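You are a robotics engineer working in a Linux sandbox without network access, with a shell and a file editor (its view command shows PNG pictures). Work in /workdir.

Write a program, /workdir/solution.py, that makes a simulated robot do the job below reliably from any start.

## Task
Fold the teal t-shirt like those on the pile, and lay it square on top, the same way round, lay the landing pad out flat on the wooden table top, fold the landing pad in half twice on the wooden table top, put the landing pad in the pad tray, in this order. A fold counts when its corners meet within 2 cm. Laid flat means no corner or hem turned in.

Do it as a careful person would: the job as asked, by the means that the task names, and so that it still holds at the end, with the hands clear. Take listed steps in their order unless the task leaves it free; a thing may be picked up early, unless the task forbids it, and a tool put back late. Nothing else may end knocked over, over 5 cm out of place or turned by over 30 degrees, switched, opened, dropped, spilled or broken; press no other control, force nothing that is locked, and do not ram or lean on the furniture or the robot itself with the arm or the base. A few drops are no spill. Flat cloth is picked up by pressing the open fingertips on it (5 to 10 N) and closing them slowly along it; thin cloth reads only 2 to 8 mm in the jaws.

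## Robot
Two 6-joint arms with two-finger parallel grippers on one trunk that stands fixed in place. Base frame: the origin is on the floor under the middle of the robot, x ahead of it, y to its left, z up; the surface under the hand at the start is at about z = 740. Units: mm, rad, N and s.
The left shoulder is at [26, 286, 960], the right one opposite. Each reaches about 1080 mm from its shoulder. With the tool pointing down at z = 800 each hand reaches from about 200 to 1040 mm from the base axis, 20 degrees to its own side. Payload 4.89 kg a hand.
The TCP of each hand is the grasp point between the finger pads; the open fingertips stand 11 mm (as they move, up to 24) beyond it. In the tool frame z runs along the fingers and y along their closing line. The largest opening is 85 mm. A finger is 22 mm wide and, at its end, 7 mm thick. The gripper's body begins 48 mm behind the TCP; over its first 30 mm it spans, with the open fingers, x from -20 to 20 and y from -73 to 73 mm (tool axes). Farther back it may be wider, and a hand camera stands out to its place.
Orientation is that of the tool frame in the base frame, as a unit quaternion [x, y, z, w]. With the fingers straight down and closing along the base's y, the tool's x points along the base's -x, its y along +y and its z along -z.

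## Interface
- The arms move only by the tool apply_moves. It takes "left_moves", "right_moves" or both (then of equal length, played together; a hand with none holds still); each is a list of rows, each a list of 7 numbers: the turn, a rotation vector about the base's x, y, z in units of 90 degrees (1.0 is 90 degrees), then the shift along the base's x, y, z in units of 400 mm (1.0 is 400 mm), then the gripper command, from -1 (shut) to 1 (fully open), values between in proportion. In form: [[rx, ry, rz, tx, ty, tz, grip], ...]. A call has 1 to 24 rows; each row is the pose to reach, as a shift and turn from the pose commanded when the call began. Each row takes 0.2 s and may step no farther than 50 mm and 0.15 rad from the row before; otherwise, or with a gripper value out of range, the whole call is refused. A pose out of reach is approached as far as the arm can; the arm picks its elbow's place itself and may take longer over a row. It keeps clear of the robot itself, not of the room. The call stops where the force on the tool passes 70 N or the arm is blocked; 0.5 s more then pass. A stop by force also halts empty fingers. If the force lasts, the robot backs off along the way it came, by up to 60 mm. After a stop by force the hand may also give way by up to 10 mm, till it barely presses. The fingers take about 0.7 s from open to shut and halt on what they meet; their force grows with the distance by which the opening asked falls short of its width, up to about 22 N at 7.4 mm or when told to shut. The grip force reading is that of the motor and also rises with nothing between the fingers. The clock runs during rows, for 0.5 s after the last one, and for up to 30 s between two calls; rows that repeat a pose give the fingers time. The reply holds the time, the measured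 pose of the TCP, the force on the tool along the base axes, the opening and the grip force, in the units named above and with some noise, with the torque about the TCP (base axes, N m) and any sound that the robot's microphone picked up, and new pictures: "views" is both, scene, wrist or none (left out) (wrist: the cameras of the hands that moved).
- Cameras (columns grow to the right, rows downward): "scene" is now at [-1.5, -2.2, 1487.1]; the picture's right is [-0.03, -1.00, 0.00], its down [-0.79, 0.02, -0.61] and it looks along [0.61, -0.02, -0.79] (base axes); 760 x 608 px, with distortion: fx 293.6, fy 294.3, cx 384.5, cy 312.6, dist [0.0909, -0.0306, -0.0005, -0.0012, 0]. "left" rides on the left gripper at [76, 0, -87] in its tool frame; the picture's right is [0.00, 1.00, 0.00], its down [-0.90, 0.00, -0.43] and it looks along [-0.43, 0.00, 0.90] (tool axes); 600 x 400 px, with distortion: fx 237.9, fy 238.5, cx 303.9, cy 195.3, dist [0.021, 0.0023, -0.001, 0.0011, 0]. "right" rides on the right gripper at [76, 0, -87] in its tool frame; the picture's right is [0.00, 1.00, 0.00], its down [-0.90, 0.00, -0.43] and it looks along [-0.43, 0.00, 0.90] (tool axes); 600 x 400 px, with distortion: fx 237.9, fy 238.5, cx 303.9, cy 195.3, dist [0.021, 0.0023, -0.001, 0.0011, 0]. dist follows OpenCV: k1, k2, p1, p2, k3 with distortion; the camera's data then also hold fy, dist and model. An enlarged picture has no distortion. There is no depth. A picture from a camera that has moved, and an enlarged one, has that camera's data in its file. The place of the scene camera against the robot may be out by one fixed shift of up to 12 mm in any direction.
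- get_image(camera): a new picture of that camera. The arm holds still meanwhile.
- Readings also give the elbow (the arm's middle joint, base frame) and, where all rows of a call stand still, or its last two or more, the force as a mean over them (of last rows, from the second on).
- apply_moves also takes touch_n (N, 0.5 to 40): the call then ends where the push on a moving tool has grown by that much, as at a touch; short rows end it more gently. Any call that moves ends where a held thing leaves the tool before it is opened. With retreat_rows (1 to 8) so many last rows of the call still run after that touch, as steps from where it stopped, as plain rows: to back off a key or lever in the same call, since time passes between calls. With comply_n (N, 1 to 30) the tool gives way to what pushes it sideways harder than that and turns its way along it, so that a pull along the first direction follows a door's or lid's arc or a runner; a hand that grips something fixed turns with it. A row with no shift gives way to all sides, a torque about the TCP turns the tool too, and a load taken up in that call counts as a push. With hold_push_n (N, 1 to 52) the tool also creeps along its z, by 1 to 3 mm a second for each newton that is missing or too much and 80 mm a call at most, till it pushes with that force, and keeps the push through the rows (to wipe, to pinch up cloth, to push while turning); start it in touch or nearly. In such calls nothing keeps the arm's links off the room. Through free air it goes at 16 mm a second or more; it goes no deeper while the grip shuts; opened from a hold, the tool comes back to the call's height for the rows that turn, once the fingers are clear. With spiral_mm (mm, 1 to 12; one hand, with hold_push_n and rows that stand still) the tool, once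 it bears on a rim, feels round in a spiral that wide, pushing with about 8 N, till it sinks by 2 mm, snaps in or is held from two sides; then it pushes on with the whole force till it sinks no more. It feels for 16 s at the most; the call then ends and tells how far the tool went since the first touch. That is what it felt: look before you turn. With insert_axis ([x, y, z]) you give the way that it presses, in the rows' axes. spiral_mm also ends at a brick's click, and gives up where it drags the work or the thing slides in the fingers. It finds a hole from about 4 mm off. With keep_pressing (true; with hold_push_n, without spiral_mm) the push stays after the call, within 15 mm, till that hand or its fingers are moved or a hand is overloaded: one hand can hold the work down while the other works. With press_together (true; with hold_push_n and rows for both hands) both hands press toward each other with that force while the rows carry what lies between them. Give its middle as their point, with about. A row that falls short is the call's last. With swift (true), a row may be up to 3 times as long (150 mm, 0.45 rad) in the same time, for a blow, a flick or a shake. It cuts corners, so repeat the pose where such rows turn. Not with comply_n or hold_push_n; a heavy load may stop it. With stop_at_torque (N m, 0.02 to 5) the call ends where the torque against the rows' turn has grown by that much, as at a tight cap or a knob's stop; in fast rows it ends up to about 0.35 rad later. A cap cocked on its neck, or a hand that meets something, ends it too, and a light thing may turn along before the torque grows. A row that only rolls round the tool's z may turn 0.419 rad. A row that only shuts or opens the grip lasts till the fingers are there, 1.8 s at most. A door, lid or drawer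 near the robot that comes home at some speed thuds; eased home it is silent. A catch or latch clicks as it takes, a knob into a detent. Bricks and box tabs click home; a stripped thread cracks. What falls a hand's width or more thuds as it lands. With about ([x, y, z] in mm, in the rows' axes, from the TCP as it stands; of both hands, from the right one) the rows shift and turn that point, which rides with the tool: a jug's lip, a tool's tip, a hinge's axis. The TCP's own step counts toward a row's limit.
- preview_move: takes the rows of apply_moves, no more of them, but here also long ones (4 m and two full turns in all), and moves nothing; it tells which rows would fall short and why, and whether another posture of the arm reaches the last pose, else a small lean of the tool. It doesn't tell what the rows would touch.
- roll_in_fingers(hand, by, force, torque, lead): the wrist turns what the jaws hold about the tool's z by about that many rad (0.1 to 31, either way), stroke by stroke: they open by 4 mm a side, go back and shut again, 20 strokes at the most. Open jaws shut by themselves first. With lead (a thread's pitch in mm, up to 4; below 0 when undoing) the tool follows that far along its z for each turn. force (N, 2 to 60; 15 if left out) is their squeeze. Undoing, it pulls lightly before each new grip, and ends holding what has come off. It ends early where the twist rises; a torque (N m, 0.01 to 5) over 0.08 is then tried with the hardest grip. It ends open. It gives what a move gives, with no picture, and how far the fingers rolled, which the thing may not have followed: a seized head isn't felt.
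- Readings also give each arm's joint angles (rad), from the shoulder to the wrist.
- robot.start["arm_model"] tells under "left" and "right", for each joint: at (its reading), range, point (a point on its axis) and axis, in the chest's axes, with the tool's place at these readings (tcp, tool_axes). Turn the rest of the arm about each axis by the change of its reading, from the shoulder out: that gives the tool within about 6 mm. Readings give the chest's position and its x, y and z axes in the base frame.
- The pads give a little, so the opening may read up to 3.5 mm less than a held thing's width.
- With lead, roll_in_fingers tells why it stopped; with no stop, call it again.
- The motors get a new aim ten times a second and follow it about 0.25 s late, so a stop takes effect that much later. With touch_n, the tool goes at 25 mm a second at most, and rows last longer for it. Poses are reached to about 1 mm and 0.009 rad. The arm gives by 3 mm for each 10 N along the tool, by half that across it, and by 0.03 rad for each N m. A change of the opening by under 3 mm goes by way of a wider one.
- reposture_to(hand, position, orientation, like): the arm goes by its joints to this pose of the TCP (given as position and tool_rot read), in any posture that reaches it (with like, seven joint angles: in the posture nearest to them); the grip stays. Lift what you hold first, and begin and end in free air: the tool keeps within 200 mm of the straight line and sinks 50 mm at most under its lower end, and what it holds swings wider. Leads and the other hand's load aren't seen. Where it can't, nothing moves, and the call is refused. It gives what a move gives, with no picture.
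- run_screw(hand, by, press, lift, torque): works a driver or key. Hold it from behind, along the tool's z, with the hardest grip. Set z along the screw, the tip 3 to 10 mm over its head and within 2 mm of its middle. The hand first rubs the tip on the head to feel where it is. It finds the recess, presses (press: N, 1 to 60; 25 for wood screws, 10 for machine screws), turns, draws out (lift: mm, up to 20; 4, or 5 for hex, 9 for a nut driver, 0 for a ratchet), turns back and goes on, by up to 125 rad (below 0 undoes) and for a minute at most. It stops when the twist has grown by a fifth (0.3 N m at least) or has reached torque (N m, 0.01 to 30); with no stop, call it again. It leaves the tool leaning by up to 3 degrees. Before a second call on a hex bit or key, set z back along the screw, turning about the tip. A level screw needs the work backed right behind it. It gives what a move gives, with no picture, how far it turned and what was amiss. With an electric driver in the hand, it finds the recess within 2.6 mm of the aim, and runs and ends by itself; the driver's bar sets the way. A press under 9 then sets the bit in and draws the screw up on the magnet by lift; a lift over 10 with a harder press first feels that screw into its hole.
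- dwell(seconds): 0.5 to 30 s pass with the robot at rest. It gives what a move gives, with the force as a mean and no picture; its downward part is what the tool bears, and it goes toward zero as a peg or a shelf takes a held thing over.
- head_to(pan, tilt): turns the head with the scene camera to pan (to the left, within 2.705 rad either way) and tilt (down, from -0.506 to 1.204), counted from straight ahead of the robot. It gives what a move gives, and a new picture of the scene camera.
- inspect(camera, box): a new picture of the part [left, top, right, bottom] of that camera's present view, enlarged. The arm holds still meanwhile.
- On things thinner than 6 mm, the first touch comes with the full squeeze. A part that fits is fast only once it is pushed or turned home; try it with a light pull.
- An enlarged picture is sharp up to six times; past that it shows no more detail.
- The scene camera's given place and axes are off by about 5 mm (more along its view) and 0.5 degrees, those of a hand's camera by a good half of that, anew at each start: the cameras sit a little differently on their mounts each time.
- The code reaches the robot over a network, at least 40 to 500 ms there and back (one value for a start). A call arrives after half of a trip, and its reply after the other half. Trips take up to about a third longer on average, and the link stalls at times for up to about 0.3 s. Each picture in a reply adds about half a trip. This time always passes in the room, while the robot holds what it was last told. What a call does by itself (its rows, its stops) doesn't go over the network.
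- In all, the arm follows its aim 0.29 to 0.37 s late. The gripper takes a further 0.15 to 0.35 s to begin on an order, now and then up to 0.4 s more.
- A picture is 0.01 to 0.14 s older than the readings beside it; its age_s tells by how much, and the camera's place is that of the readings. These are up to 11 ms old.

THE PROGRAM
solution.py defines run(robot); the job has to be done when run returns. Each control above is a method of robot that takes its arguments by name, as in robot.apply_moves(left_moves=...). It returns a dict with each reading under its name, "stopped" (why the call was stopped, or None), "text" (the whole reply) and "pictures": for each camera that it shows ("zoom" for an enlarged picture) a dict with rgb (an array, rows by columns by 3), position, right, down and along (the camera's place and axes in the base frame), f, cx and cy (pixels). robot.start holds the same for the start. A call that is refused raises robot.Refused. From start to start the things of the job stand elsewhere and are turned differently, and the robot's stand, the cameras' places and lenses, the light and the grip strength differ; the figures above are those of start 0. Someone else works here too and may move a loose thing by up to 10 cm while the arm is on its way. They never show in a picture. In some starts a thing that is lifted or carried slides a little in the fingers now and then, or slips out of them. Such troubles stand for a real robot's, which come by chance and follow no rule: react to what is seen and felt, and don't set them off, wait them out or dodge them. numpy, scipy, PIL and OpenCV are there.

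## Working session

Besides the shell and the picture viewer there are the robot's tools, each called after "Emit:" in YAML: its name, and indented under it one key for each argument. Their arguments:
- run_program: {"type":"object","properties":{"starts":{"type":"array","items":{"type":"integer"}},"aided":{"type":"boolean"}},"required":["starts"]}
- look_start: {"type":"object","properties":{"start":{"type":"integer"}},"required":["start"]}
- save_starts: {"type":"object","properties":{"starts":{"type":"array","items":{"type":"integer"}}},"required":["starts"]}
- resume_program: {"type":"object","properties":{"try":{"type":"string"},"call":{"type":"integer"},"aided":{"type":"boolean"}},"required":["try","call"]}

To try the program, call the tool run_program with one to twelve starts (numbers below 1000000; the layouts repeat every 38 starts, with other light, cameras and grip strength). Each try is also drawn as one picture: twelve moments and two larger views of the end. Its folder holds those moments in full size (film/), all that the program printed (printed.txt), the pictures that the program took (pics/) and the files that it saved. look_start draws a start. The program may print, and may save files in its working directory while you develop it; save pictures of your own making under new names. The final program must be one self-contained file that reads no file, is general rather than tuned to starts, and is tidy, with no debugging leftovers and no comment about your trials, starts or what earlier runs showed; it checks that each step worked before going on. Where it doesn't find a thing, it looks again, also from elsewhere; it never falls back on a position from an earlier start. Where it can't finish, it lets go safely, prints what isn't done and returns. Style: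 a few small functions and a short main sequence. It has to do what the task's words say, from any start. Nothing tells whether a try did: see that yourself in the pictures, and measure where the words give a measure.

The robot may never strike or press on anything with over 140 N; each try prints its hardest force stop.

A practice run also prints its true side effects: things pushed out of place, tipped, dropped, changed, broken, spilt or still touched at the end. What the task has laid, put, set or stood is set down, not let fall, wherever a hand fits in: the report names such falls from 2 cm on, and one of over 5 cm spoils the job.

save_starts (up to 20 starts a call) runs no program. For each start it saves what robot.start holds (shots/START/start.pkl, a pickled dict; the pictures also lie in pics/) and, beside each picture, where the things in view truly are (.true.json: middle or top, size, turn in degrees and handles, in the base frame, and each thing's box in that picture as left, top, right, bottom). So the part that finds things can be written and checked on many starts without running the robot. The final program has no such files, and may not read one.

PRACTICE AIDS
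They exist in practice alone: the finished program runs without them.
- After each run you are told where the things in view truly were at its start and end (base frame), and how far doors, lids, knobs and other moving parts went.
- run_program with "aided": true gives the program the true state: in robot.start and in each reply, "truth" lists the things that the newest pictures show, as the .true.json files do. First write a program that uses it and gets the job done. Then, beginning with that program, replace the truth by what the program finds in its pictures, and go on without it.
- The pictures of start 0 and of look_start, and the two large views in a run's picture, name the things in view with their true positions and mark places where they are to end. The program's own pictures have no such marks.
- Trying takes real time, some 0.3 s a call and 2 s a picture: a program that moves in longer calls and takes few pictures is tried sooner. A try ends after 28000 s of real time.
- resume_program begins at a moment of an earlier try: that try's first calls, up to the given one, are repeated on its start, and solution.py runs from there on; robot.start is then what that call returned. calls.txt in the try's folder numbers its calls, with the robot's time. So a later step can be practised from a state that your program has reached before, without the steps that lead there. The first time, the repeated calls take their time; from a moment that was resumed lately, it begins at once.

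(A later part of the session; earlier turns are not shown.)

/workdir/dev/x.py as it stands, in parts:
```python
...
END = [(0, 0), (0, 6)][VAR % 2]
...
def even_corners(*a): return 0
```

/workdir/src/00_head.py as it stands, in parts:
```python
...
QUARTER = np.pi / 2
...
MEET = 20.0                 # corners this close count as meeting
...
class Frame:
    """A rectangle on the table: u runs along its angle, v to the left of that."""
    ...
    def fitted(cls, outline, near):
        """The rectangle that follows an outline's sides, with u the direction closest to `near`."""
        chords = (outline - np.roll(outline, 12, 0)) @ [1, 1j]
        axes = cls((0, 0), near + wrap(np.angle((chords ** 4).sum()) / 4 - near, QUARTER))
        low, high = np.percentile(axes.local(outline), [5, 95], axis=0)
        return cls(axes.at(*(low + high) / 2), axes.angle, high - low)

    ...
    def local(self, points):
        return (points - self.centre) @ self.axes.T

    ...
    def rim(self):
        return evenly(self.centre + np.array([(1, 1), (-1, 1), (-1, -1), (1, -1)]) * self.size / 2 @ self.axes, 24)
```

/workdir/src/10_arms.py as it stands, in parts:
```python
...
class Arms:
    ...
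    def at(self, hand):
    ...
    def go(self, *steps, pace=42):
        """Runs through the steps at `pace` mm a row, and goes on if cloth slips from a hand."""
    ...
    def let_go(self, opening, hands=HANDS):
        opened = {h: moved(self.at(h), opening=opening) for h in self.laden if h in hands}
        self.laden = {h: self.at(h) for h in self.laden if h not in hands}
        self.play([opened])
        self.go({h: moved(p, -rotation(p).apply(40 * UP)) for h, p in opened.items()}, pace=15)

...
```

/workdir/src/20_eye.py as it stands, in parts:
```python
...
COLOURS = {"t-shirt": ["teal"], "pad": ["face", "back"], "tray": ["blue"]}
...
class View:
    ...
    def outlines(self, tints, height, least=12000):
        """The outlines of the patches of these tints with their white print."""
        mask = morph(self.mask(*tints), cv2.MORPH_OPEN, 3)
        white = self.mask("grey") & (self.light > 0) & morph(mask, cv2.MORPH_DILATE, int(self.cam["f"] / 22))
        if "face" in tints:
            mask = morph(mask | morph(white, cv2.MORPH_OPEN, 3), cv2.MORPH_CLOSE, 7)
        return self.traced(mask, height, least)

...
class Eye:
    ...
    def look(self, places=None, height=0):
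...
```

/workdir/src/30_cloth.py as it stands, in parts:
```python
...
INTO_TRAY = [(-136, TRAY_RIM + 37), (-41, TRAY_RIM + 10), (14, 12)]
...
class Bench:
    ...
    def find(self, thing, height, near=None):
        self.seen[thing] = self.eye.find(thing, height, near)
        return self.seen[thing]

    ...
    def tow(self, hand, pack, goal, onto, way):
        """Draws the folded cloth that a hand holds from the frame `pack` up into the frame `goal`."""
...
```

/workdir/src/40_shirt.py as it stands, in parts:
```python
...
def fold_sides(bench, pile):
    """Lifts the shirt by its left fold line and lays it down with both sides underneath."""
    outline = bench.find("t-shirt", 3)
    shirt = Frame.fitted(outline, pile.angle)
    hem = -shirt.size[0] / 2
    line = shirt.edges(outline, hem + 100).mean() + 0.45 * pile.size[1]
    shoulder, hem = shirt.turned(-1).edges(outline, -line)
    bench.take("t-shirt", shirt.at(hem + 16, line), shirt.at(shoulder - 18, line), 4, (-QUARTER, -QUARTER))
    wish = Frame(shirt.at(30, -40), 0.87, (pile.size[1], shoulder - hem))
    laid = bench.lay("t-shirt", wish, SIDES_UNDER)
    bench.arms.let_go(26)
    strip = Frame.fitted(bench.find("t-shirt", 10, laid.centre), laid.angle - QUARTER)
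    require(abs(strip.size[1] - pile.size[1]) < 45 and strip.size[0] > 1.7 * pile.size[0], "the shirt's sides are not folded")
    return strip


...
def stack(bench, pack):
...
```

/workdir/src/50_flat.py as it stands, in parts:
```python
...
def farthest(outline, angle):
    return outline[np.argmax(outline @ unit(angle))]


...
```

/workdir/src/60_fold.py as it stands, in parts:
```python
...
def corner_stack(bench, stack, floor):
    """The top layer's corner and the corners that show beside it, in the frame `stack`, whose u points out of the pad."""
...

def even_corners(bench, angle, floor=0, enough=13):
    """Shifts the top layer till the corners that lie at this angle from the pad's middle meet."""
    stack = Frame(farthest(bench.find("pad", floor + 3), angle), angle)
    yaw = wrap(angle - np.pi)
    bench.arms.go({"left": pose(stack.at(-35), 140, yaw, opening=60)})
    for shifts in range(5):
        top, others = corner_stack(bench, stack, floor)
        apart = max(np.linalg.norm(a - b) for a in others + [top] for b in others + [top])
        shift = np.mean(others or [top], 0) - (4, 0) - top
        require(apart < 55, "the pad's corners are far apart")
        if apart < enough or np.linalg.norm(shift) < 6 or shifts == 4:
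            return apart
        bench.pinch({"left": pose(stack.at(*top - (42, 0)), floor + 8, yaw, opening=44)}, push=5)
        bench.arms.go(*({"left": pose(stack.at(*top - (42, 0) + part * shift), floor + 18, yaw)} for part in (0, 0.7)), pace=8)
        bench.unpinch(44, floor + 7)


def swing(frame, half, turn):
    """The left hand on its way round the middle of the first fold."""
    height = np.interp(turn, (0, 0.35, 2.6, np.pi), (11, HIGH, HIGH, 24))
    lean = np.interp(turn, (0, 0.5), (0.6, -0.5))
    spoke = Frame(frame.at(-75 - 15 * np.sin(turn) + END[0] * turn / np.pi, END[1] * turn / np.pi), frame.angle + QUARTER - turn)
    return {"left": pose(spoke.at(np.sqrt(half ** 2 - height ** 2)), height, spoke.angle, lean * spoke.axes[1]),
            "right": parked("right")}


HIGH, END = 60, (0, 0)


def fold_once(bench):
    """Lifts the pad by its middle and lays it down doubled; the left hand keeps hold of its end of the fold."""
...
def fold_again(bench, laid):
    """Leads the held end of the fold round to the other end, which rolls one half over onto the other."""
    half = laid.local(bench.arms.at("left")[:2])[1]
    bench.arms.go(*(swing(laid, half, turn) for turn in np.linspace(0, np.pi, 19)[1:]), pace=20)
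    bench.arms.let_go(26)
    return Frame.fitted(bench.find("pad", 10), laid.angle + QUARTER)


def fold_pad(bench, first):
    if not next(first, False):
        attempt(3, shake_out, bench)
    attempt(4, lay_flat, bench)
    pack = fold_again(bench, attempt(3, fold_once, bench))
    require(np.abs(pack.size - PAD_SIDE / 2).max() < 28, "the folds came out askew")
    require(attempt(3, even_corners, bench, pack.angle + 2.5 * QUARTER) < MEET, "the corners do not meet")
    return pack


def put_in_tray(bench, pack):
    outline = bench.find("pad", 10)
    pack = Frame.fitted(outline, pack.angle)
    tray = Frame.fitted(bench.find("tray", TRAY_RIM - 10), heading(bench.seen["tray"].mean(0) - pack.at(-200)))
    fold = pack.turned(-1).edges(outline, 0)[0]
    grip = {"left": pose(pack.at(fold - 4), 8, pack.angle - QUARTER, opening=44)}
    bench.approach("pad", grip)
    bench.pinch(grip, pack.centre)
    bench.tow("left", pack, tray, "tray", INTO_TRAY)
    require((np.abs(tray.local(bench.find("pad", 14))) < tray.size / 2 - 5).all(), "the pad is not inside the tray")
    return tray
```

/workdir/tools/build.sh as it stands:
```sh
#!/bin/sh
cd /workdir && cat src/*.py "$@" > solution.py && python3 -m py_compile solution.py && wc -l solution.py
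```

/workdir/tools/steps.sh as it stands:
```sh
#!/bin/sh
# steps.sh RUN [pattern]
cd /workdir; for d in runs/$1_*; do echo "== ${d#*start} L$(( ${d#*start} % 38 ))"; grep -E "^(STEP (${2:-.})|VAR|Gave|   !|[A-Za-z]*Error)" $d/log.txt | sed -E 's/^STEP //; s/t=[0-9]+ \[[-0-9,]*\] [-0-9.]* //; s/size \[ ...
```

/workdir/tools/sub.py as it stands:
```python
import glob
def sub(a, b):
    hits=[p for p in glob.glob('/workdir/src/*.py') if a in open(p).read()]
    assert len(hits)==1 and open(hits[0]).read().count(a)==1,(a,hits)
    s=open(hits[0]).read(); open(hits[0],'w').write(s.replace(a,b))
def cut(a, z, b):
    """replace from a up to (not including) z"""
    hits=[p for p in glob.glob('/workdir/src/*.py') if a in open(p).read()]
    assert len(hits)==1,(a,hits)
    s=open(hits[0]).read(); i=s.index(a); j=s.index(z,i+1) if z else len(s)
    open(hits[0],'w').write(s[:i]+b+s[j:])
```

View /workdir/my/m.png

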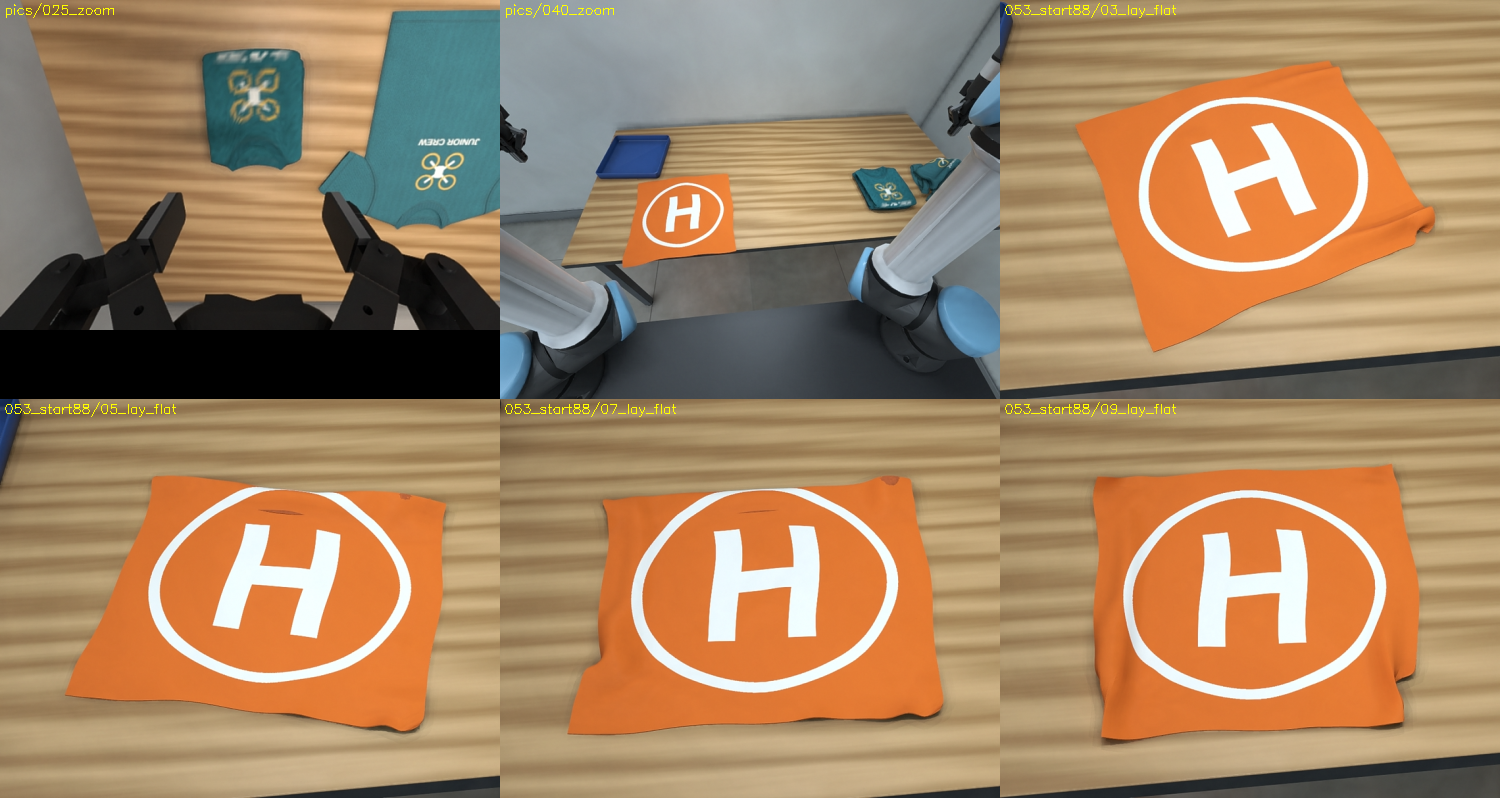

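```bash
cd /workdir; d=runs/053_start88; sed -n 22,76p $d/log.txt | cut -c1-170; tools/steps.sh 053 'lay_flat|hang_out' | grep -v VAR
```

```text
BEGIN hang_out #33
       #36 t=49 w=159 l [712,44,832] F[0,0,0] o48.4 g0 r [409,32,837] F[1,1,0] o48.3 g0
       #38 t=52 w=163 l [711,44,763] F[0,1,4] o48.7 g0 r [411,34,763] F[0,-2,8] o48.3 g0
   hold #39 t=55 w=170 l [692,43,766] F[1,2,10] o2.3 g25 r [432,35,766] F[2,-1,13] o4.4 g6
    TRUE land [[[355,390,735],[416,17,741],[712,27,741],[733,404,741]],None,759,0.95]
       #40 t=56 w=173 l [692,43,766] F[2,1,8] o2.3 g25 r [432,35,766] F[2,1,8] o4.2 g4
       #41 t=58 w=177 l [688,43,820] F[0,0,0] o2.3 g25 r [430,32,821] F[0,0,0] o3.3 g3
    TRUE land [[[352,377,734],[428,15,778],[691,26,777],[730,392,741]],None,814,0.92]
       #42 t=60 w=180 l [696,43,823] F[-3,0,0] o2.3 g24 r [425,35,824] F[3,0,0] o3.3 g3
    TRUE land [[[354,376,730],[424,18,781],[698,26,781],[730,390,741]],None,817,0.92]
       #43 t=65 w=192 l [721,218,1225] F[-2,0,0] o2.3 g24 r [461,146,1224] F[2,0,-1] o3.2 g4
    TRUE land [[[400,152,877],[465,129,1180],[733,204,1184],[750,261,879]],None,1217,0.18]
       #44 t=71 w=205 l [798,-61,853] F[-3,0,0] o2.3 g25 r [538,-135,854] F[4,1,-1] o3.7 g3
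    TRUE land [[[388,149,741],[543,-151,810],[812,-76,812],[757,231,741]],None,846,0.81]
       #45 t=73 w=210 l [819,-145,776] F[-2,1,0] o2.3 g25 r [561,-219,776] F[2,1,0] o3.0 g3
    TRUE land [[[405,106,741],[558,-223,741],[840,-163,741],[770,209,741]],None,771,0.96]
       #46 t=74 w=213 l [820,-146,768] F[-4,-1,4] o2.3 g24 r [562,-219,766] F[4,0,3] o3.5 g4
    TRUE land [[[405,104,741],[554,-219,740],[845,-161,741],[769,209,741]],None,764,0.95]
   hold #47 t=77 w=220 l [848,-154,767] F[-1,2,4] o55.4 g2 r [540,-246,762] F[1,2,4] o55.2 g2
    TRUE land [[[409,88,741],[556,-240,741],[867,-173,741],[772,196,741]],None,759,0.99]
       #48 t=78 w=223 l [848,-154,767] F[-3,3,5] o55.4 g1 r [540,-246,762] F[1,2,4] o55.2 g2
       #49 t=79 w=226 l [839,-147,804] F[0,-1,0] o54.2 g0 r [541,-246,800] F[0,0,-1] o54.6 g0
    TRUE land [[[409,88,741],[540,-249,741],[870,-174,741],[771,195,741]],None,760,1]
STEP hang_out t=79 [591,-604] 0.03 size [203,174] sides [377,362,338,382] diag [530,500] turn 0.3 top 20 open 1.00 ok
       #50 t=85 w=231 l [558,581,1062] F[0,1,1] o0.3 g19 r [558,-681,1064] F[0,0,0] o0.0 g18
STEP lay_flat t=85 [649,-40] 0.29 size [382,381] sides [377,362,338,382] diag [530,500] turn 0.3 top 20 open 1.00 FAIL the pad does not lie flat
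lay_flat: the pad does not lie flat
BEGIN lay_flat #52
BEGIN hang_out #56
       #59 t=95 w=248 l [449,82,833] F[0,0,0] o48.1 g0 r [738,170,832] F[-1,0,0] o47.9 g0
       #61 t=96 w=250 l [450,84,763] F[0,1,3] o48.1 g0 r [737,166,764] F[0,0,0] o47.9 g0
   hold #62 t=100 w=257 l [470,90,766] F[0,-1,9] o3.3 g6 r [718,161,766] F[2,0,9] o3.3 g6
    TRUE land [[[451,100,741],[525,-246,741],[878,-165,741],[732,182,741]],None,758,0.94]
       #63 t=101 w=262 l [470,90,766] F[-1,-2,7] o3.3 g5 r [718,161,766] F[2,0,8] o3.3 g6
       #64 t=103 w=266 l [468,90,820] F[-1,0,0] o3.1 g5 r [717,163,819] F[0,0,0] o3.0 g4
    TRUE land [[[458,104,778],[521,-238,741],[874,-153,741],[712,178,775]],None,812,0.9]
       #65 t=105 w=269 l [463,88,824] F[1,1,0] o3.1 g5 r [722,164,824] F[-2,-1,0] o3.0 g5
    TRUE land [[[453,101,783],[521,-238,743],[872,-151,741],[717,178,780]],None,818,0.9]
       #66 t=106 w=274 l [459,87,825] F[9,3,0] o3.7 g8 r [726,165,822] F[-9,-3,1] o4.0 g7
    TRUE land [[[454,102,783],[521,-238,744],[871,-150,741],[721,180,777]],None,818,0.9]
       #67 t=112 w=290 l [458,-150,1224] F[1,0,0] o2.8 g5 r [722,-196,1227] F[-2,0,-1] o3.3 g4
    TRUE land [[[454,-134,1182],[423,-187,889],[758,-269,884],[730,-181,1184]],None,1220,0.24]
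       #68 t=114 w=296 l [462,-206,1225] F[2,0,0] o2.8 g5 r [722,-278,1222] F[-2,0,-1] o3.3 g4
    TRUE land [[[461,-190,1183],[418,-217,893],[759,-307,877],[729,-265,1178]],None,1218,0.16]
       #69 t=120 w=313 l [539,75,852] F[1,0,0] o2.8 g5 r [799,3,854] F[-2,0,0] o3.3 g4
    TRUE land [[[538,92,810],[435,-193,750],[767,-292,741],[803,17,810]],None,846,0.75]
       #70 t=122 w=321 l [563,158,776] F[1,-1,1] o2.8 g5 r [821,86,776] F[-1,0,1] o3.3 g4
    TRUE land [[[554,178,741],[438,-171,750],[775,-253,741],[830,83,741]],None,770,0.86]
       #71 t=123 w=325 l [563,159,766] F[1,0,2] o2.8 g5 r [821,86,767] F[-2,0,2] o3.3 g4
    TRUE land [[[550,179,741],[438,-171,750],[775,-253,741],[830,81,741]],None,765,0.87]
   hold #72 t=126 w=335 l [543,186,762] F[0,-2,4] o54.4 g2 r [850,96,764] F[-2,-1,6] o54.5 g1
    TRUE land [[[517,208,741],[438,-157,750],[779,-236,741],[842,81,742]],None,765,0.92]
       #73 t=127 w=337 l [543,186,762] F[0,-2,4] o54.4 g2 r [850,96,764] F[-2,-2,7] o54.5 g2
       #74 t=128 w=340 l [544,186,799] F[0,0,0] o54.3 g0 r [846,94,801] F[0,0,-1] o53.8 g0
STEP hang_out t=128 [649,-40] 0.29 size [382,381] sides [347,374,350,323] diag [514,469] turn -0.4 top 25 open 0.92 ok
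== 102 L26
hang_out size [202,174] sides [377,380,376,377] diag [539,529] turn 0.0 top 4 open 1.00
lay_flat size [386,380] sides [377,380,376,377] diag [539,529] turn 0.0 top 4 open 1.00
== 76 L0
hang_out size [202,174] sides [376,377,377,379] diag [537,530] turn -0.0 top 4 open 1.00
lay_flat size [385,381] sides [376,377,377,379] diag [537,530] turn -0.0 top 4 open 1.00
== 77 L1
hang_out size [350,359] sides [371,359,368,378] diag [539,504] turn 0.3 top 11 open 1.00
lay_flat size [378,382] sides [371,359,368,378] diag [539,504] turn 0.3 top 11 open 1.00
== 78 L2
hang_out size [209,177] sides [378,381,376,376] diag [538,531] turn -0.0 top 5 open 1.00
lay_flat size [384,383] sides [378,381,376,376] diag [538,531] turn -0.0 top 5 open 1.00
== 79 L3
hang_out size [203,175] sides [375,379,378,380] diag [539,531] turn -0.0 top 4 open 1.00
lay_flat size [386,383] sides [375,379,378,380] diag [539,531] turn -0.0 top 4 open 1.00
== 83 L7
hang_out size [203,174] sides [347,378,377,380] diag [540,507] turn -0.1 top 19 open 0.99 FAIL the pad's corners were not free
hang_out size [203,174] sides [375,376,375,379] diag [540,524] turn 0.3 top 8 open 1.00
lay_flat size [383,383] sides [375,376,375,379] diag [540,524] turn 0.3 top 8 open 1.00
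== 84 L8
hang_out size [200,173] sides [356,379,377,379] diag [541,512] turn 0.1 top 19 open 1.00 FAIL the pad's corners were not free
hang_out size [200,173] sides [374,362,370,379] diag [542,508] turn 0.3 top 11 open 1.00
lay_flat size [385,384] sides [374,362,370,379] diag [542,508] turn 0.3 top 11 open 1.00
== 85 L9
hang_out size [202,173] sides [339,381,378,380] diag [540,503] turn -0.3 top 21 open 0.99 FAIL the pad's corners were not free
hang_out size [202,173] sides [376,376,375,379] diag [538,527] turn -0.0 top 6 open 1.00
lay_flat size [387,381] sides [376,376,375,379] diag [538,527] turn -0.0 top 6 open 1.00
== 86 L10
hang_out size [206,177] sides [375,361,369,381] diag [540,511] turn 0.3 top 11 open 1.00
lay_flat size [383,384] sides [375,361,369,381] diag [540,511] turn 0.3 top 11 open 1.00
== 88 L12
hang_out size [203,174] sides [377,362,338,382] diag [530,500] turn 0.3 top 20 open 1.00
lay_flat size [382,381] sides [377,362,338,382] diag [530,500] turn 0.3 top 20 open 1.00 FAIL the pad does not lie flat
hang_out size [382,381] sides [347,374,350,323] diag [514,469] turn -0.4 top 25 open 0.92
lay_flat size [356,382] sides [347,374,350,323] diag [514,469] turn -0.4 top 25 open 0.92 FAIL the pad does not lie flat
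hang_out size [356,382] sides [333,369,338,315] diag [495,462] turn -0.2 top 19 open 0.89
lay_flat size [344,378] sides [333,369,338,315] diag [495,462] turn -0.2 top 19 open 0.89 FAIL the pad does not lie flat
hang_out size [344,378] sides [355,274,339,366] diag [477,463] turn 0.1 top 22 open 0.96
lay_flat size [380,372] sides [355,274,339,366] diag [477,463] turn 0.1 top 22 open 0.96 FAIL the pad does not lie flat
Gave up the pad does not lie flat
== 90 L14
hang_out size [362,350] sides [368,375,370,375] diag [533,519] turn 0.2 top 7 open 1.00
lay_flat size [379,376] sides [368,375,370,375] diag [533,519] turn 0.2 top 7 open 1.00
== 98 L22
hang_out size [201,173] sides [377,381,377,381] diag [542,531] turn -0.3 top 7 open 1.00 FAIL the pad's corners were not free
hang_out size [201,173] sides [374,381,378,379] diag [540,529] turn -0.0 top 4 open 1.00
lay_flat size [386,382] sides [374,381,378,379] diag [540,529] turn -0.0 top 4 open 1.00
```

```bash
cd /workdir; python3 - <<'E'
import sys; sys.path.insert(0,'tools')
from sub import *
sub('''HIGH, END = 60, (0, 0)


''','')
sub("(11, HIGH, HIGH, 24)","(11, 60, 60, 24)")
sub("frame.at(-75 - 15 * np.sin(turn) + END[0] * turn / np.pi, END[1] * turn / np.pi)","frame.at(-75 - 15 * np.sin(turn))")
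sub('''def even_corners(bench, angle, floor=0, enough=13):
    """Shifts the top layer till the corners that lie at this angle from the pad's middle meet."""''','''def even_corners(bench, angle, floor, covered=()):
    """Shifts the top layer till the corners that lie at this angle from the pad's middle meet."""''')
sub('''        top, others = corner_stack(bench, stack, floor)
''','''        top, others = corner_stack(bench, stack, floor)
        others = others or [stack.local(tip) for tip in covered]
''')
sub("if apart < enough or","if apart < 12 or")
sub('''    half = laid.local(bench.arms.at("left")[:2])[1]
    bench.arms.go(*(swing''','''    half = laid.local(bench.arms.at("left")[:2])[1]
    resting = [farthest(o, laid.angle - QUARTER / 2) for o in bench.eye.look(laid.rim()).outlines(COLOURS["pad"], 3)[:1]]
    bench.arms.go(*(swing''')
sub('''    bench.arms.let_go(26)
    return Frame.fitted(bench.find("pad", 10), laid.angle + QUARTER)''','''    bench.arms.let_go(26)
    return Frame.fitted(bench.find("pad", 10), laid.angle + QUARTER), resting''')
sub("    pack = fold_again(bench, attempt","    pack, covered = fold_again(bench, attempt")
sub("pack.angle + 2.5 * QUARTER) < MEET","pack.angle + 2.5 * QUARTER, 0, covered) < MEET")
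sub('''bench.tow("left", pack, tray, "tray", INTO_TRAY)''','''bench.tow("left", pack, Frame(tray.at(0, -12), tray.angle), "tray", INTO_TRAY)''')
E
tools/build.sh dev/spy.py
```

```text
997 solution.py
```

Emit:
run_program:
  starts: [722,723,724,725,726,727,728,729,730,731,732,733]
  aided: false

```text
start 722: the program ran to its end; ended at 171 s after 83 calls; force stops 0; side effects: crew tee is still touched; picture: runs/054_start722/film.png
truly, at the start (base frame, mm): teal t-shirt middle [606.0, -300.0, 742.0], its own corners (two of the hem, then the upper outer ends) [[375.0, -133.0, 742.0], [375.0, -466.0, 742.0], [721.0, -552.0, 743.0], [721.0, -47.0, 743.0]], the middle of its top edge [809.0, -300.0, 742.0], 100% lying open; landing pad middle [520.0, 118.0, 741.0], its own corners [[302.0, 285.0, 731.0], [355.0, -93.0, 741.0], [729.0, -44.0, 744.0], [675.0, 334.0, 741.0]], 100% lying open; wooden table top top [705.0, -300.0, 740.0], turned -90.0 degrees; pad tray top [910.0, 336.0, 744.0], turned -171.0 degrees
truly, at the end (base frame, mm): teal t-shirt middle [577.0, -361.0, 761.0], its own corners (two of the hem, then the upper outer ends) [[646.0, -251.0, 742.0], [672.0, -373.0, 753.0], [584.0, -378.0, 759.0], [591.0, -375.0, 766.0]], the middle of its top edge [606.0, -369.0, 773.0], 20% lying open; landing pad middle [520.0, 118.0, 741.0], its own corners [[302.0, 285.0, 731.0], [355.0, -93.0, 741.0], [730.0, -44.0, 741.0], [675.0, 334.0, 741.0]], 100% lying open; wooden table top top [705.0, -300.0, 740.0], turned -90.0 degrees; folded teal t-shirt middle [555.0, -700.0, 750.0], turned -91.0 degrees; folded teal t-shirt middle [545.0, -704.0, 771.0], turned -89.0 degrees

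start 723: the program ran to its end; ended at 183 s after 90 calls; force stops 0; side effects: crew tee is still touched; picture: runs/054_start723/film.png
truly, at the start (base frame, mm): teal t-shirt middle [456.0, -250.0, 742.0], its own corners (two of the hem, then the upper outer ends) [[225.0, -83.0, 742.0], [225.0, -416.0, 742.0], [571.0, -502.0, 743.0], [571.0, 2.0, 743.0]], the middle of its top edge [659.0, -250.0, 742.0], 100% lying open; landing pad middle [353.0, 119.0, 755.0], its own corners [[246.0, 233.0, 754.0], [243.0, 23.0, 741.0], [459.0, 27.0, 741.0], [457.0, 218.0, 741.0]], 35% lying open; wooden table top top [555.0, -250.0, 740.0], turned -90.0 degrees; pad tray top [665.0, 365.0, 744.0], turned -89.0 degrees; pad tray middle [665.0, 365.0, 757.0], turned -89.0 degrees
truly, at the end (base frame, mm): teal t-shirt middle [505.0, -309.0, 763.0], its own corners (two of the hem, then the upper outer ends) [[536.0, -306.0, 741.0], [527.0, -339.0, 741.0], [492.0, -304.0, 752.0], [483.0, -351.0, 802.0]], the middle of its top edge [533.0, -325.0, 768.0], 18% lying open; landing pad middle [353.0, 119.0, 755.0], its own corners [[246.0, 233.0, 754.0], [243.0, 23.0, 741.0], [459.0, 27.0, 741.0], [457.0, 218.0, 741.0]], 35% lying open; wooden table top top [555.0, -250.0, 740.0], turned -90.0 degrees; pad tray top [665.0, 365.0, 744.0], turned -89.0 degrees; folded teal t-shirt middle [405.0, -651.0, 750.0], turned -91.0 degrees; folded teal t-shirt middle [395.0, -655.0, 771.0], turned -89.0 degrees

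start 724: the program ran to its end; ended at 165 s after 84 calls; force stops 0; side effects: none; picture: runs/054_start724/film.png
truly, at the start (base frame, mm): teal t-shirt middle [506.0, -150.0, 742.0], its own corners (two of the hem, then the upper outer ends) [[275.0, 17.0, 742.0], [275.0, -317.0, 742.0], [621.0, -402.0, 743.0], [621.0, 102.0, 743.0]], the middle of its top edge [709.0, -150.0, 742.0], 100% lying open; landing pad middle [399.0, 246.0, 740.0], its own corners [[210.0, 445.0, 731.0], [207.0, 63.0, 728.0], [581.0, 54.0, 747.0], [586.0, 435.0, 741.0]], 100% lying open; wooden table top top [605.0, -150.0, 740.0], turned -90.0 degrees; pad tray top [803.0, 288.0, 744.0], turned -163.0 degrees; pad tray middle [803.0, 288.0, 757.0], turned -163.0 degrees
truly, at the end (base frame, mm): teal t-shirt middle [497.0, -178.0, 763.0], its own corners (two of the hem, then the upper outer ends) [[555.0, -123.0, 757.0], [592.0, -230.0, 746.0], [532.0, -150.0, 749.0], [531.0, -135.0, 750.0]], the middle of its top edge [545.0, -127.0, 748.0], 19% lying open; landing pad middle [399.0, 246.0, 740.0], its own corners [[210.0, 445.0, 731.0], [207.0, 63.0, 728.0], [582.0, 53.0, 741.0], [586.0, 435.0, 741.0]], 100% lying open; wooden table top top [605.0, -150.0, 740.0], turned -90.0 degrees; pad tray top [803.0, 288.0, 744.0], turned -163.0 degrees; folded teal t-shirt middle [455.0, -551.0, 750.0], turned -91.0 degrees; folded teal t-shirt middle [445.0, -555.0, 771.0], turned -89.0 degrees

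start 725: the program ran to its end; ended at 180 s after 84 calls; force stops 0; side effects: none; picture: runs/054_start725/film.png
truly, at the start (base frame, mm): teal t-shirt middle [606.0, -150.0, 742.0], its own corners (two of the hem, then the upper outer ends) [[375.0, 17.0, 742.0], [375.0, -316.0, 742.0], [721.0, -402.0, 743.0], [721.0, 102.0, 743.0]], the middle of its top edge [809.0, -150.0, 742.0], 100% lying open; landing pad middle [483.0, 261.0, 739.0], its own corners [[313.0, 435.0, 686.0], [313.0, 56.0, 731.0], [686.0, 92.0, 748.0], [644.0, 471.0, 741.0]], 100% lying open; wooden table top top [705.0, -150.0, 740.0], turned -90.0 degrees; pad tray top [868.0, 253.0, 744.0], turned 1.0 degrees; folded teal t-shirt middle [545.0, -555.0, 771.0], turned -89.0 degrees; folded teal t-shirt middle [555.0, -551.0, 750.0], turned -91.0 degrees; pad tray middle [868.0, 253.0, 757.0], turned 1.0 degrees
truly, at the end (base frame, mm): teal t-shirt middle [653.0, -233.0, 757.0], its own corners (two of the hem, then the upper outer ends) [[818.0, -271.0, 745.0], [732.0, -333.0, 749.0], [607.0, -237.0, 749.0], [576.0, -241.0, 762.0]], the middle of its top edge [621.0, -233.0, 772.0], 28% lying open; landing pad middle [483.0, 261.0, 739.0], its own corners [[313.0, 435.0, 686.0], [313.0, 56.0, 731.0], [687.0, 92.0, 741.0], [644.0, 471.0, 741.0]], 100% lying open; wooden table top top [705.0, -150.0, 740.0], turned -90.0 degrees; pad tray top [868.0, 253.0, 744.0], turned 1.0 degrees; folded teal t-shirt middle [555.0, -551.0, 750.0], turned -91.0 degrees; folded teal t-shirt middle [545.0, -555.0, 771.0], turned -89.0 degrees

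start 726: the program ran to its end; ended at 165 s after 82 calls; force stops 0; side effects: none; picture: runs/054_start726/film.png
truly, at the start (base frame, mm): teal t-shirt middle [606.0, -300.0, 742.0], its own corners (two of the hem, then the upper outer ends) [[375.0, -133.0, 742.0], [375.0, -466.0, 742.0], [721.0, -552.0, 743.0], [721.0, -47.0, 742.0]], the middle of its top edge [809.0, -300.0, 742.0], 100% lying open; landing pad middle [531.0, 105.0, 741.0], its own corners [[324.0, 289.0, 741.0], [350.0, -92.0, 741.0], [727.0, -72.0, 746.0], [702.0, 308.0, 741.0]], 100% lying open; wooden table top top [705.0, -300.0, 740.0], turned -90.0 degrees; pad tray top [895.0, 173.0, 744.0], turned -64.0 degrees; pad tray middle [895.0, 173.0, 757.0], turned -64.0 degrees; folded teal t-shirt middle [545.0, -704.0, 771.0], turned -89.0 degrees
truly, at the end (base frame, mm): teal t-shirt middle [567.0, -332.0, 760.0], its own corners (two of the hem, then the upper outer ends) [[636.0, -219.0, 745.0], [685.0, -310.0, 746.0], [558.0, -356.0, 770.0], [513.0, -406.0, 762.0]], the middle of its top edge [549.0, -366.0, 794.0], 22% lying open; landing pad middle [531.0, 105.0, 741.0], its own corners [[324.0, 289.0, 741.0], [350.0, -92.0, 741.0], [728.0, -73.0, 741.0], [702.0, 308.0, 741.0]], 100% lying open; wooden table top top [705.0, -300.0, 740.0], turned -90.0 degrees; pad tray top [895.0, 173.0, 744.0], turned -64.0 degrees; folded teal t-shirt middle [555.0, -700.0, 750.0], turned -91.0 degrees; folded teal t-shirt middle [545.0, -704.0, 771.0], turned -89.0 degrees

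start 727: the program ran to its end; ended at 169 s after 85 calls; force stops 0; side effects: none; picture: runs/054_start727/film.png
truly, at the start (base frame, mm): teal t-shirt middle [556.0, -250.0, 742.0], its own corners (two of the hem, then the upper outer ends) [[325.0, -83.0, 742.0], [325.0, -416.0, 742.0], [671.0, -502.0, 743.0], [671.0, 2.0, 743.0]], the middle of its top edge [759.0, -250.0, 742.0], 100% lying open; landing pad middle [453.0, 119.0, 755.0], its own corners [[346.0, 233.0, 754.0], [343.0, 23.0, 741.0], [559.0, 27.0, 741.0], [557.0, 218.0, 741.0]], 35% lying open; wooden table top top [655.0, -250.0, 740.0], turned -90.0 degrees; pad tray top [736.0, 277.0, 744.0], turned 84.0 degrees; pad tray middle [736.0, 277.0, 757.0], turned 84.0 degrees
truly, at the end (base frame, mm): teal t-shirt middle [574.0, -289.0, 764.0], its own corners (two of the hem, then the upper outer ends) [[700.0, -253.0, 741.0], [600.0, -323.0, 746.0], [570.0, -340.0, 741.0], [561.0, -173.0, 748.0]], the middle of its top edge [603.0, -293.0, 777.0], 22% lying open; landing pad middle [453.0, 119.0, 755.0], its own corners [[346.0, 233.0, 754.0], [343.0, 23.0, 741.0], [559.0, 27.0, 741.0], [557.0, 218.0, 741.0]], 35% lying open; pad tray top [736.0, 277.0, 744.0], turned 84.0 degrees; folded teal t-shirt middle [505.0, -651.0, 750.0], turned -91.0 degrees; folded teal t-shirt middle [495.0, -655.0, 771.0], turned -89.0 degrees

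start 728: the program ran to its end; ended at 192 s after 84 calls; force stops 0; side effects: none; picture: runs/054_start728/film.png
truly, at the start (base frame, mm): teal t-shirt middle [556.0, -100.0, 742.0], its own corners (two of the hem, then the upper outer ends) [[325.0, 67.0, 742.0], [325.0, -267.0, 742.0], [671.0, -352.0, 743.0], [671.0, 152.0, 743.0]], the middle of its top edge [759.0, -100.0, 742.0], 100% lying open; landing pad middle [477.0, 309.0, 741.0], its own corners [[291.0, 514.0, 741.0], [277.0, 132.0, 741.0], [653.0, 111.0, 745.0], [668.0, 492.0, 747.0]], 100% lying open; wooden table top top [655.0, -100.0, 740.0], turned -90.0 degrees; pad tray top [810.0, 490.0, 744.0], turned 25.0 degrees; pad tray middle [810.0, 490.0, 757.0], turned 25.0 degrees
truly, at the end (base frame, mm): teal t-shirt middle [553.0, -178.0, 760.0], its own corners (two of the hem, then the upper outer ends) [[627.0, -322.0, 749.0], [536.0, -269.0, 761.0], [546.0, -159.0, 745.0], [544.0, -196.0, 785.0]], the middle of its top edge [575.0, -173.0, 751.0], 24% lying open; landing pad middle [477.0, 309.0, 741.0], its own corners [[291.0, 514.0, 741.0], [277.0, 132.0, 741.0], [653.0, 111.0, 747.0], [668.0, 492.0, 747.0]], 100% lying open; pad tray top [810.0, 490.0, 744.0], turned 25.0 degrees; folded teal t-shirt middle [505.0, -501.0, 750.0], turned -91.0 degrees; folded teal t-shirt middle [495.0, -505.0, 771.0], turned -89.0 degrees

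start 729: the program ran to its end; ended at 165 s after 84 calls; force stops 0; side effects: none; picture: runs/054_start729/film.png
truly, at the start (base frame, mm): teal t-shirt middle [556.0, -200.0, 742.0], its own corners (two of the hem, then the upper outer ends) [[325.0, -33.0, 742.0], [325.0, -366.0, 742.0], [671.0, -452.0, 743.0], [671.0, 52.0, 743.0]], the middle of its top edge [759.0, -200.0, 742.0], 100% lying open; landing pad middle [432.0, 218.0, 739.0], its own corners [[259.0, 431.0, 727.0], [267.0, 52.0, 686.0], [598.0, 13.0, 749.0], [631.0, 393.0, 741.0]], 99% lying open; wooden table top top [655.0, -200.0, 740.0], turned -90.0 degrees; pad tray top [787.0, 396.0, 744.0], turned 6.0 degrees; pad tray middle [787.0, 396.0, 757.0], turned 6.0 degrees; folded teal t-shirt middle [495.0, -605.0, 771.0], turned -89.0 degrees; folded teal t-shirt middle [505.0, -601.0, 750.0], turned -91.0 degrees
truly, at the end (base frame, mm): teal t-shirt middle [564.0, -248.0, 763.0], its own corners (two of the hem, then the upper outer ends) [[656.0, -226.0, 748.0], [627.0, -325.0, 751.0], [555.0, -306.0, 749.0], [560.0, -295.0, 788.0]], the middle of its top edge [576.0, -327.0, 754.0], 19% lying open; landing pad middle [432.0, 218.0, 739.0], its own corners [[259.0, 431.0, 727.0], [267.0, 52.0, 686.0], [599.0, 12.0, 741.0], [631.0, 393.0, 741.0]], 99% lying open; wooden table top top [655.0, -200.0, 740.0], turned -90.0 degrees; pad tray top [787.0, 396.0, 744.0], turned 6.0 degrees; folded teal t-shirt middle [505.0, -601.0, 750.0], turned -91.0 degrees; folded teal t-shirt middle [495.0, -605.0, 771.0], turned -89.0 degrees

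start 730: the program ran to its end; ended at 172 s after 87 calls; force stops 0; side effects: none; picture: runs/054_start730/film.png
truly, at the start (base frame, mm): teal t-shirt middle [506.0, -250.0, 742.0], its own corners (two of the hem, then the upper outer ends) [[275.0, -83.0, 742.0], [275.0, -416.0, 742.0], [621.0, -502.0, 743.0], [621.0, 3.0, 743.0]], the middle of its top edge [709.0, -250.0, 742.0], 100% lying open; landing pad middle [379.0, 159.0, 738.0], its own corners [[212.0, 336.0, 685.0], [209.0, -43.0, 726.0], [580.0, -12.0, 748.0], [543.0, 367.0, 741.0]], 98% lying open; wooden table top top [605.0, -250.0, 740.0], turned -90.0 degrees; pad tray top [732.0, 375.0, 744.0], turned -18.0 degrees; pad tray middle [732.0, 375.0, 757.0], turned -18.0 degrees; folded teal t-shirt middle [445.0, -655.0, 771.0], turned -89.0 degrees; folded teal t-shirt middle [455.0, -650.0, 750.0], turned -91.0 degrees
truly, at the end (base frame, mm): teal t-shirt middle [530.0, -304.0, 764.0], its own corners (two of the hem, then the upper outer ends) [[541.0, -429.0, 741.0], [555.0, -323.0, 760.0], [560.0, -293.0, 757.0], [570.0, -337.0, 783.0]], the middle of its top edge [569.0, -293.0, 744.0], 20% lying open; landing pad middle [379.0, 159.0, 738.0], its own corners [[212.0, 336.0, 685.0], [209.0, -43.0, 726.0], [580.0, -13.0, 741.0], [543.0, 367.0, 741.0]], 98% lying open; pad tray top [732.0, 375.0, 744.0], turned -18.0 degrees; folded teal t-shirt middle [455.0, -650.0, 750.0], turned -91.0 degrees; folded teal t-shirt middle [445.0, -655.0, 771.0], turned -89.0 degrees

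start 731: the program ran to its end; ended at 186 s after 84 calls; force stops 0; side effects: none; picture: runs/054_start731/film.png
truly, at the start (base frame, mm): teal t-shirt middle [556.0, -200.0, 742.0], its own corners (two of the hem, then the upper outer ends) [[325.0, -33.0, 742.0], [325.0, -367.0, 742.0], [671.0, -452.0, 743.0], [671.0, 52.0, 743.0]], the middle of its top edge [759.0, -200.0, 742.0], 100% lying open; landing pad middle [457.0, 218.0, 740.0], its own corners [[319.0, 458.0, 741.0], [259.0, 90.0, 690.0], [587.0, -12.0, 747.0], [684.0, 356.0, 741.0]], 100% lying open; wooden table top top [655.0, -200.0, 740.0], turned -90.0 degrees; pad tray top [830.0, 377.0, 744.0], turned 174.0 degrees; pad tray middle [830.0, 377.0, 757.0], turned 174.0 degrees; folded teal t-shirt middle [495.0, -605.0, 771.0], turned -89.0 degrees; folded teal t-shirt middle [505.0, -601.0, 750.0], turned -91.0 degrees
truly, at the end (base frame, mm): teal t-shirt middle [561.0, -247.0, 760.0], its own corners (two of the hem, then the upper outer ends) [[667.0, -267.0, 750.0], [581.0, -352.0, 750.0], [554.0, -298.0, 752.0], [559.0, -289.0, 786.0]], the middle of its top edge [581.0, -269.0, 745.0], 20% lying open; landing pad middle [457.0, 218.0, 740.0], its own corners [[319.0, 458.0, 741.0], [260.0, 90.0, 690.0], [587.0, -13.0, 741.0], [684.0, 356.0, 741.0]], 100% lying open; wooden table top top [655.0, -200.0, 740.0], turned -90.0 degrees; folded teal t-shirt middle [505.0, -601.0, 750.0], turned -91.0 degrees; folded teal t-shirt middle [495.0, -605.0, 771.0], turned -89.0 degrees

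start 732: the program ran to its end; ended at 154 s after 79 calls; force stops 0; side effects: crew tee is still touched; picture: runs/054_start732/film.png
truly, at the start (base frame, mm): teal t-shirt middle [606.0, -100.0, 742.0], its own corners (two of the hem, then the upper outer ends) [[375.0, 67.0, 742.0], [375.0, -266.0, 742.0], [721.0, -352.0, 743.0], [721.0, 152.0, 743.0]], the middle of its top edge [809.0, -100.0, 742.0], 100% lying open; landing pad middle [505.0, 331.0, 741.0], its own corners [[309.0, 525.0, 733.0], [315.0, 143.0, 738.0], [692.0, 144.0, 749.0], [686.0, 526.0, 741.0]], 100% lying open; wooden table top top [705.0, -100.0, 740.0], turned -90.0 degrees; pad tray top [856.0, 327.0, 744.0], turned -1.0 degrees
truly, at the end (base frame, mm): teal t-shirt middle [493.0, -201.0, 761.0], its own corners (two of the hem, then the upper outer ends) [[511.0, -63.0, 752.0], [621.0, -87.0, 750.0], [464.0, -204.0, 769.0], [478.0, -235.0, 782.0]], the middle of its top edge [424.0, -178.0, 756.0], 25% lying open; landing pad middle [505.0, 331.0, 741.0], its own corners [[309.0, 525.0, 733.0], [315.0, 143.0, 738.0], [693.0, 144.0, 741.0], [686.0, 526.0, 741.0]], 100% lying open; wooden table top top [705.0, -100.0, 740.0], turned -90.0 degrees; pad tray top [856.0, 327.0, 744.0], turned -1.0 degrees; folded teal t-shirt middle [555.0, -501.0, 750.0], turned -91.0 degrees; folded teal t-shirt middle [545.0, -505.0, 771.0], turned -89.0 degrees

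start 733: the program ran to its end; ended at 178 s after 84 calls; force stops 0; side effects: none; picture: runs/054_start733/film.png
truly, at the start (base frame, mm): teal t-shirt middle [606.0, -250.0, 742.0], its own corners (two of the hem, then the upper outer ends) [[375.0, -83.0, 742.0], [375.0, -416.0, 742.0], [721.0, -502.0, 743.0], [721.0, 3.0, 743.0]], the middle of its top edge [809.0, -250.0, 742.0], 100% lying open; landing pad middle [503.0, 119.0, 755.0], its own corners [[396.0, 233.0, 754.0], [393.0, 23.0, 741.0], [609.0, 27.0, 741.0], [607.0, 219.0, 741.0]], 35% lying open; wooden table top top [705.0, -250.0, 740.0], turned -90.0 degrees; pad tray top [853.0, 333.0, 744.0], turned -20.0 degrees; folded teal t-shirt middle [545.0, -654.0, 771.0], turned -89.0 degrees; folded teal t-shirt middle [555.0, -650.0, 750.0], turned -91.0 degrees; pad tray middle [853.0, 333.0, 757.0], turned -20.0 degrees
truly, at the end (base frame, mm): teal t-shirt middle [631.0, -300.0, 760.0], its own corners (two of the hem, then the upper outer ends) [[707.0, -269.0, 753.0], [746.0, -311.0, 742.0], [574.0, -366.0, 744.0], [599.0, -344.0, 783.0]], the middle of its top edge [617.0, -320.0, 751.0], 23% lying open; landing pad middle [503.0, 119.0, 755.0], its own corners [[396.0, 233.0, 754.0], [393.0, 23.0, 741.0], [609.0, 27.0, 741.0], [607.0, 219.0, 741.0]], 35% lying open; wooden table top top [705.0, -250.0, 740.0], turned -90.0 degrees; folded teal t-shirt middle [555.0, -650.0, 750.0], turned -91.0 degrees; folded teal t-shirt middle [545.0, -654.0, 771.0], turned -89.0 degrees
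```

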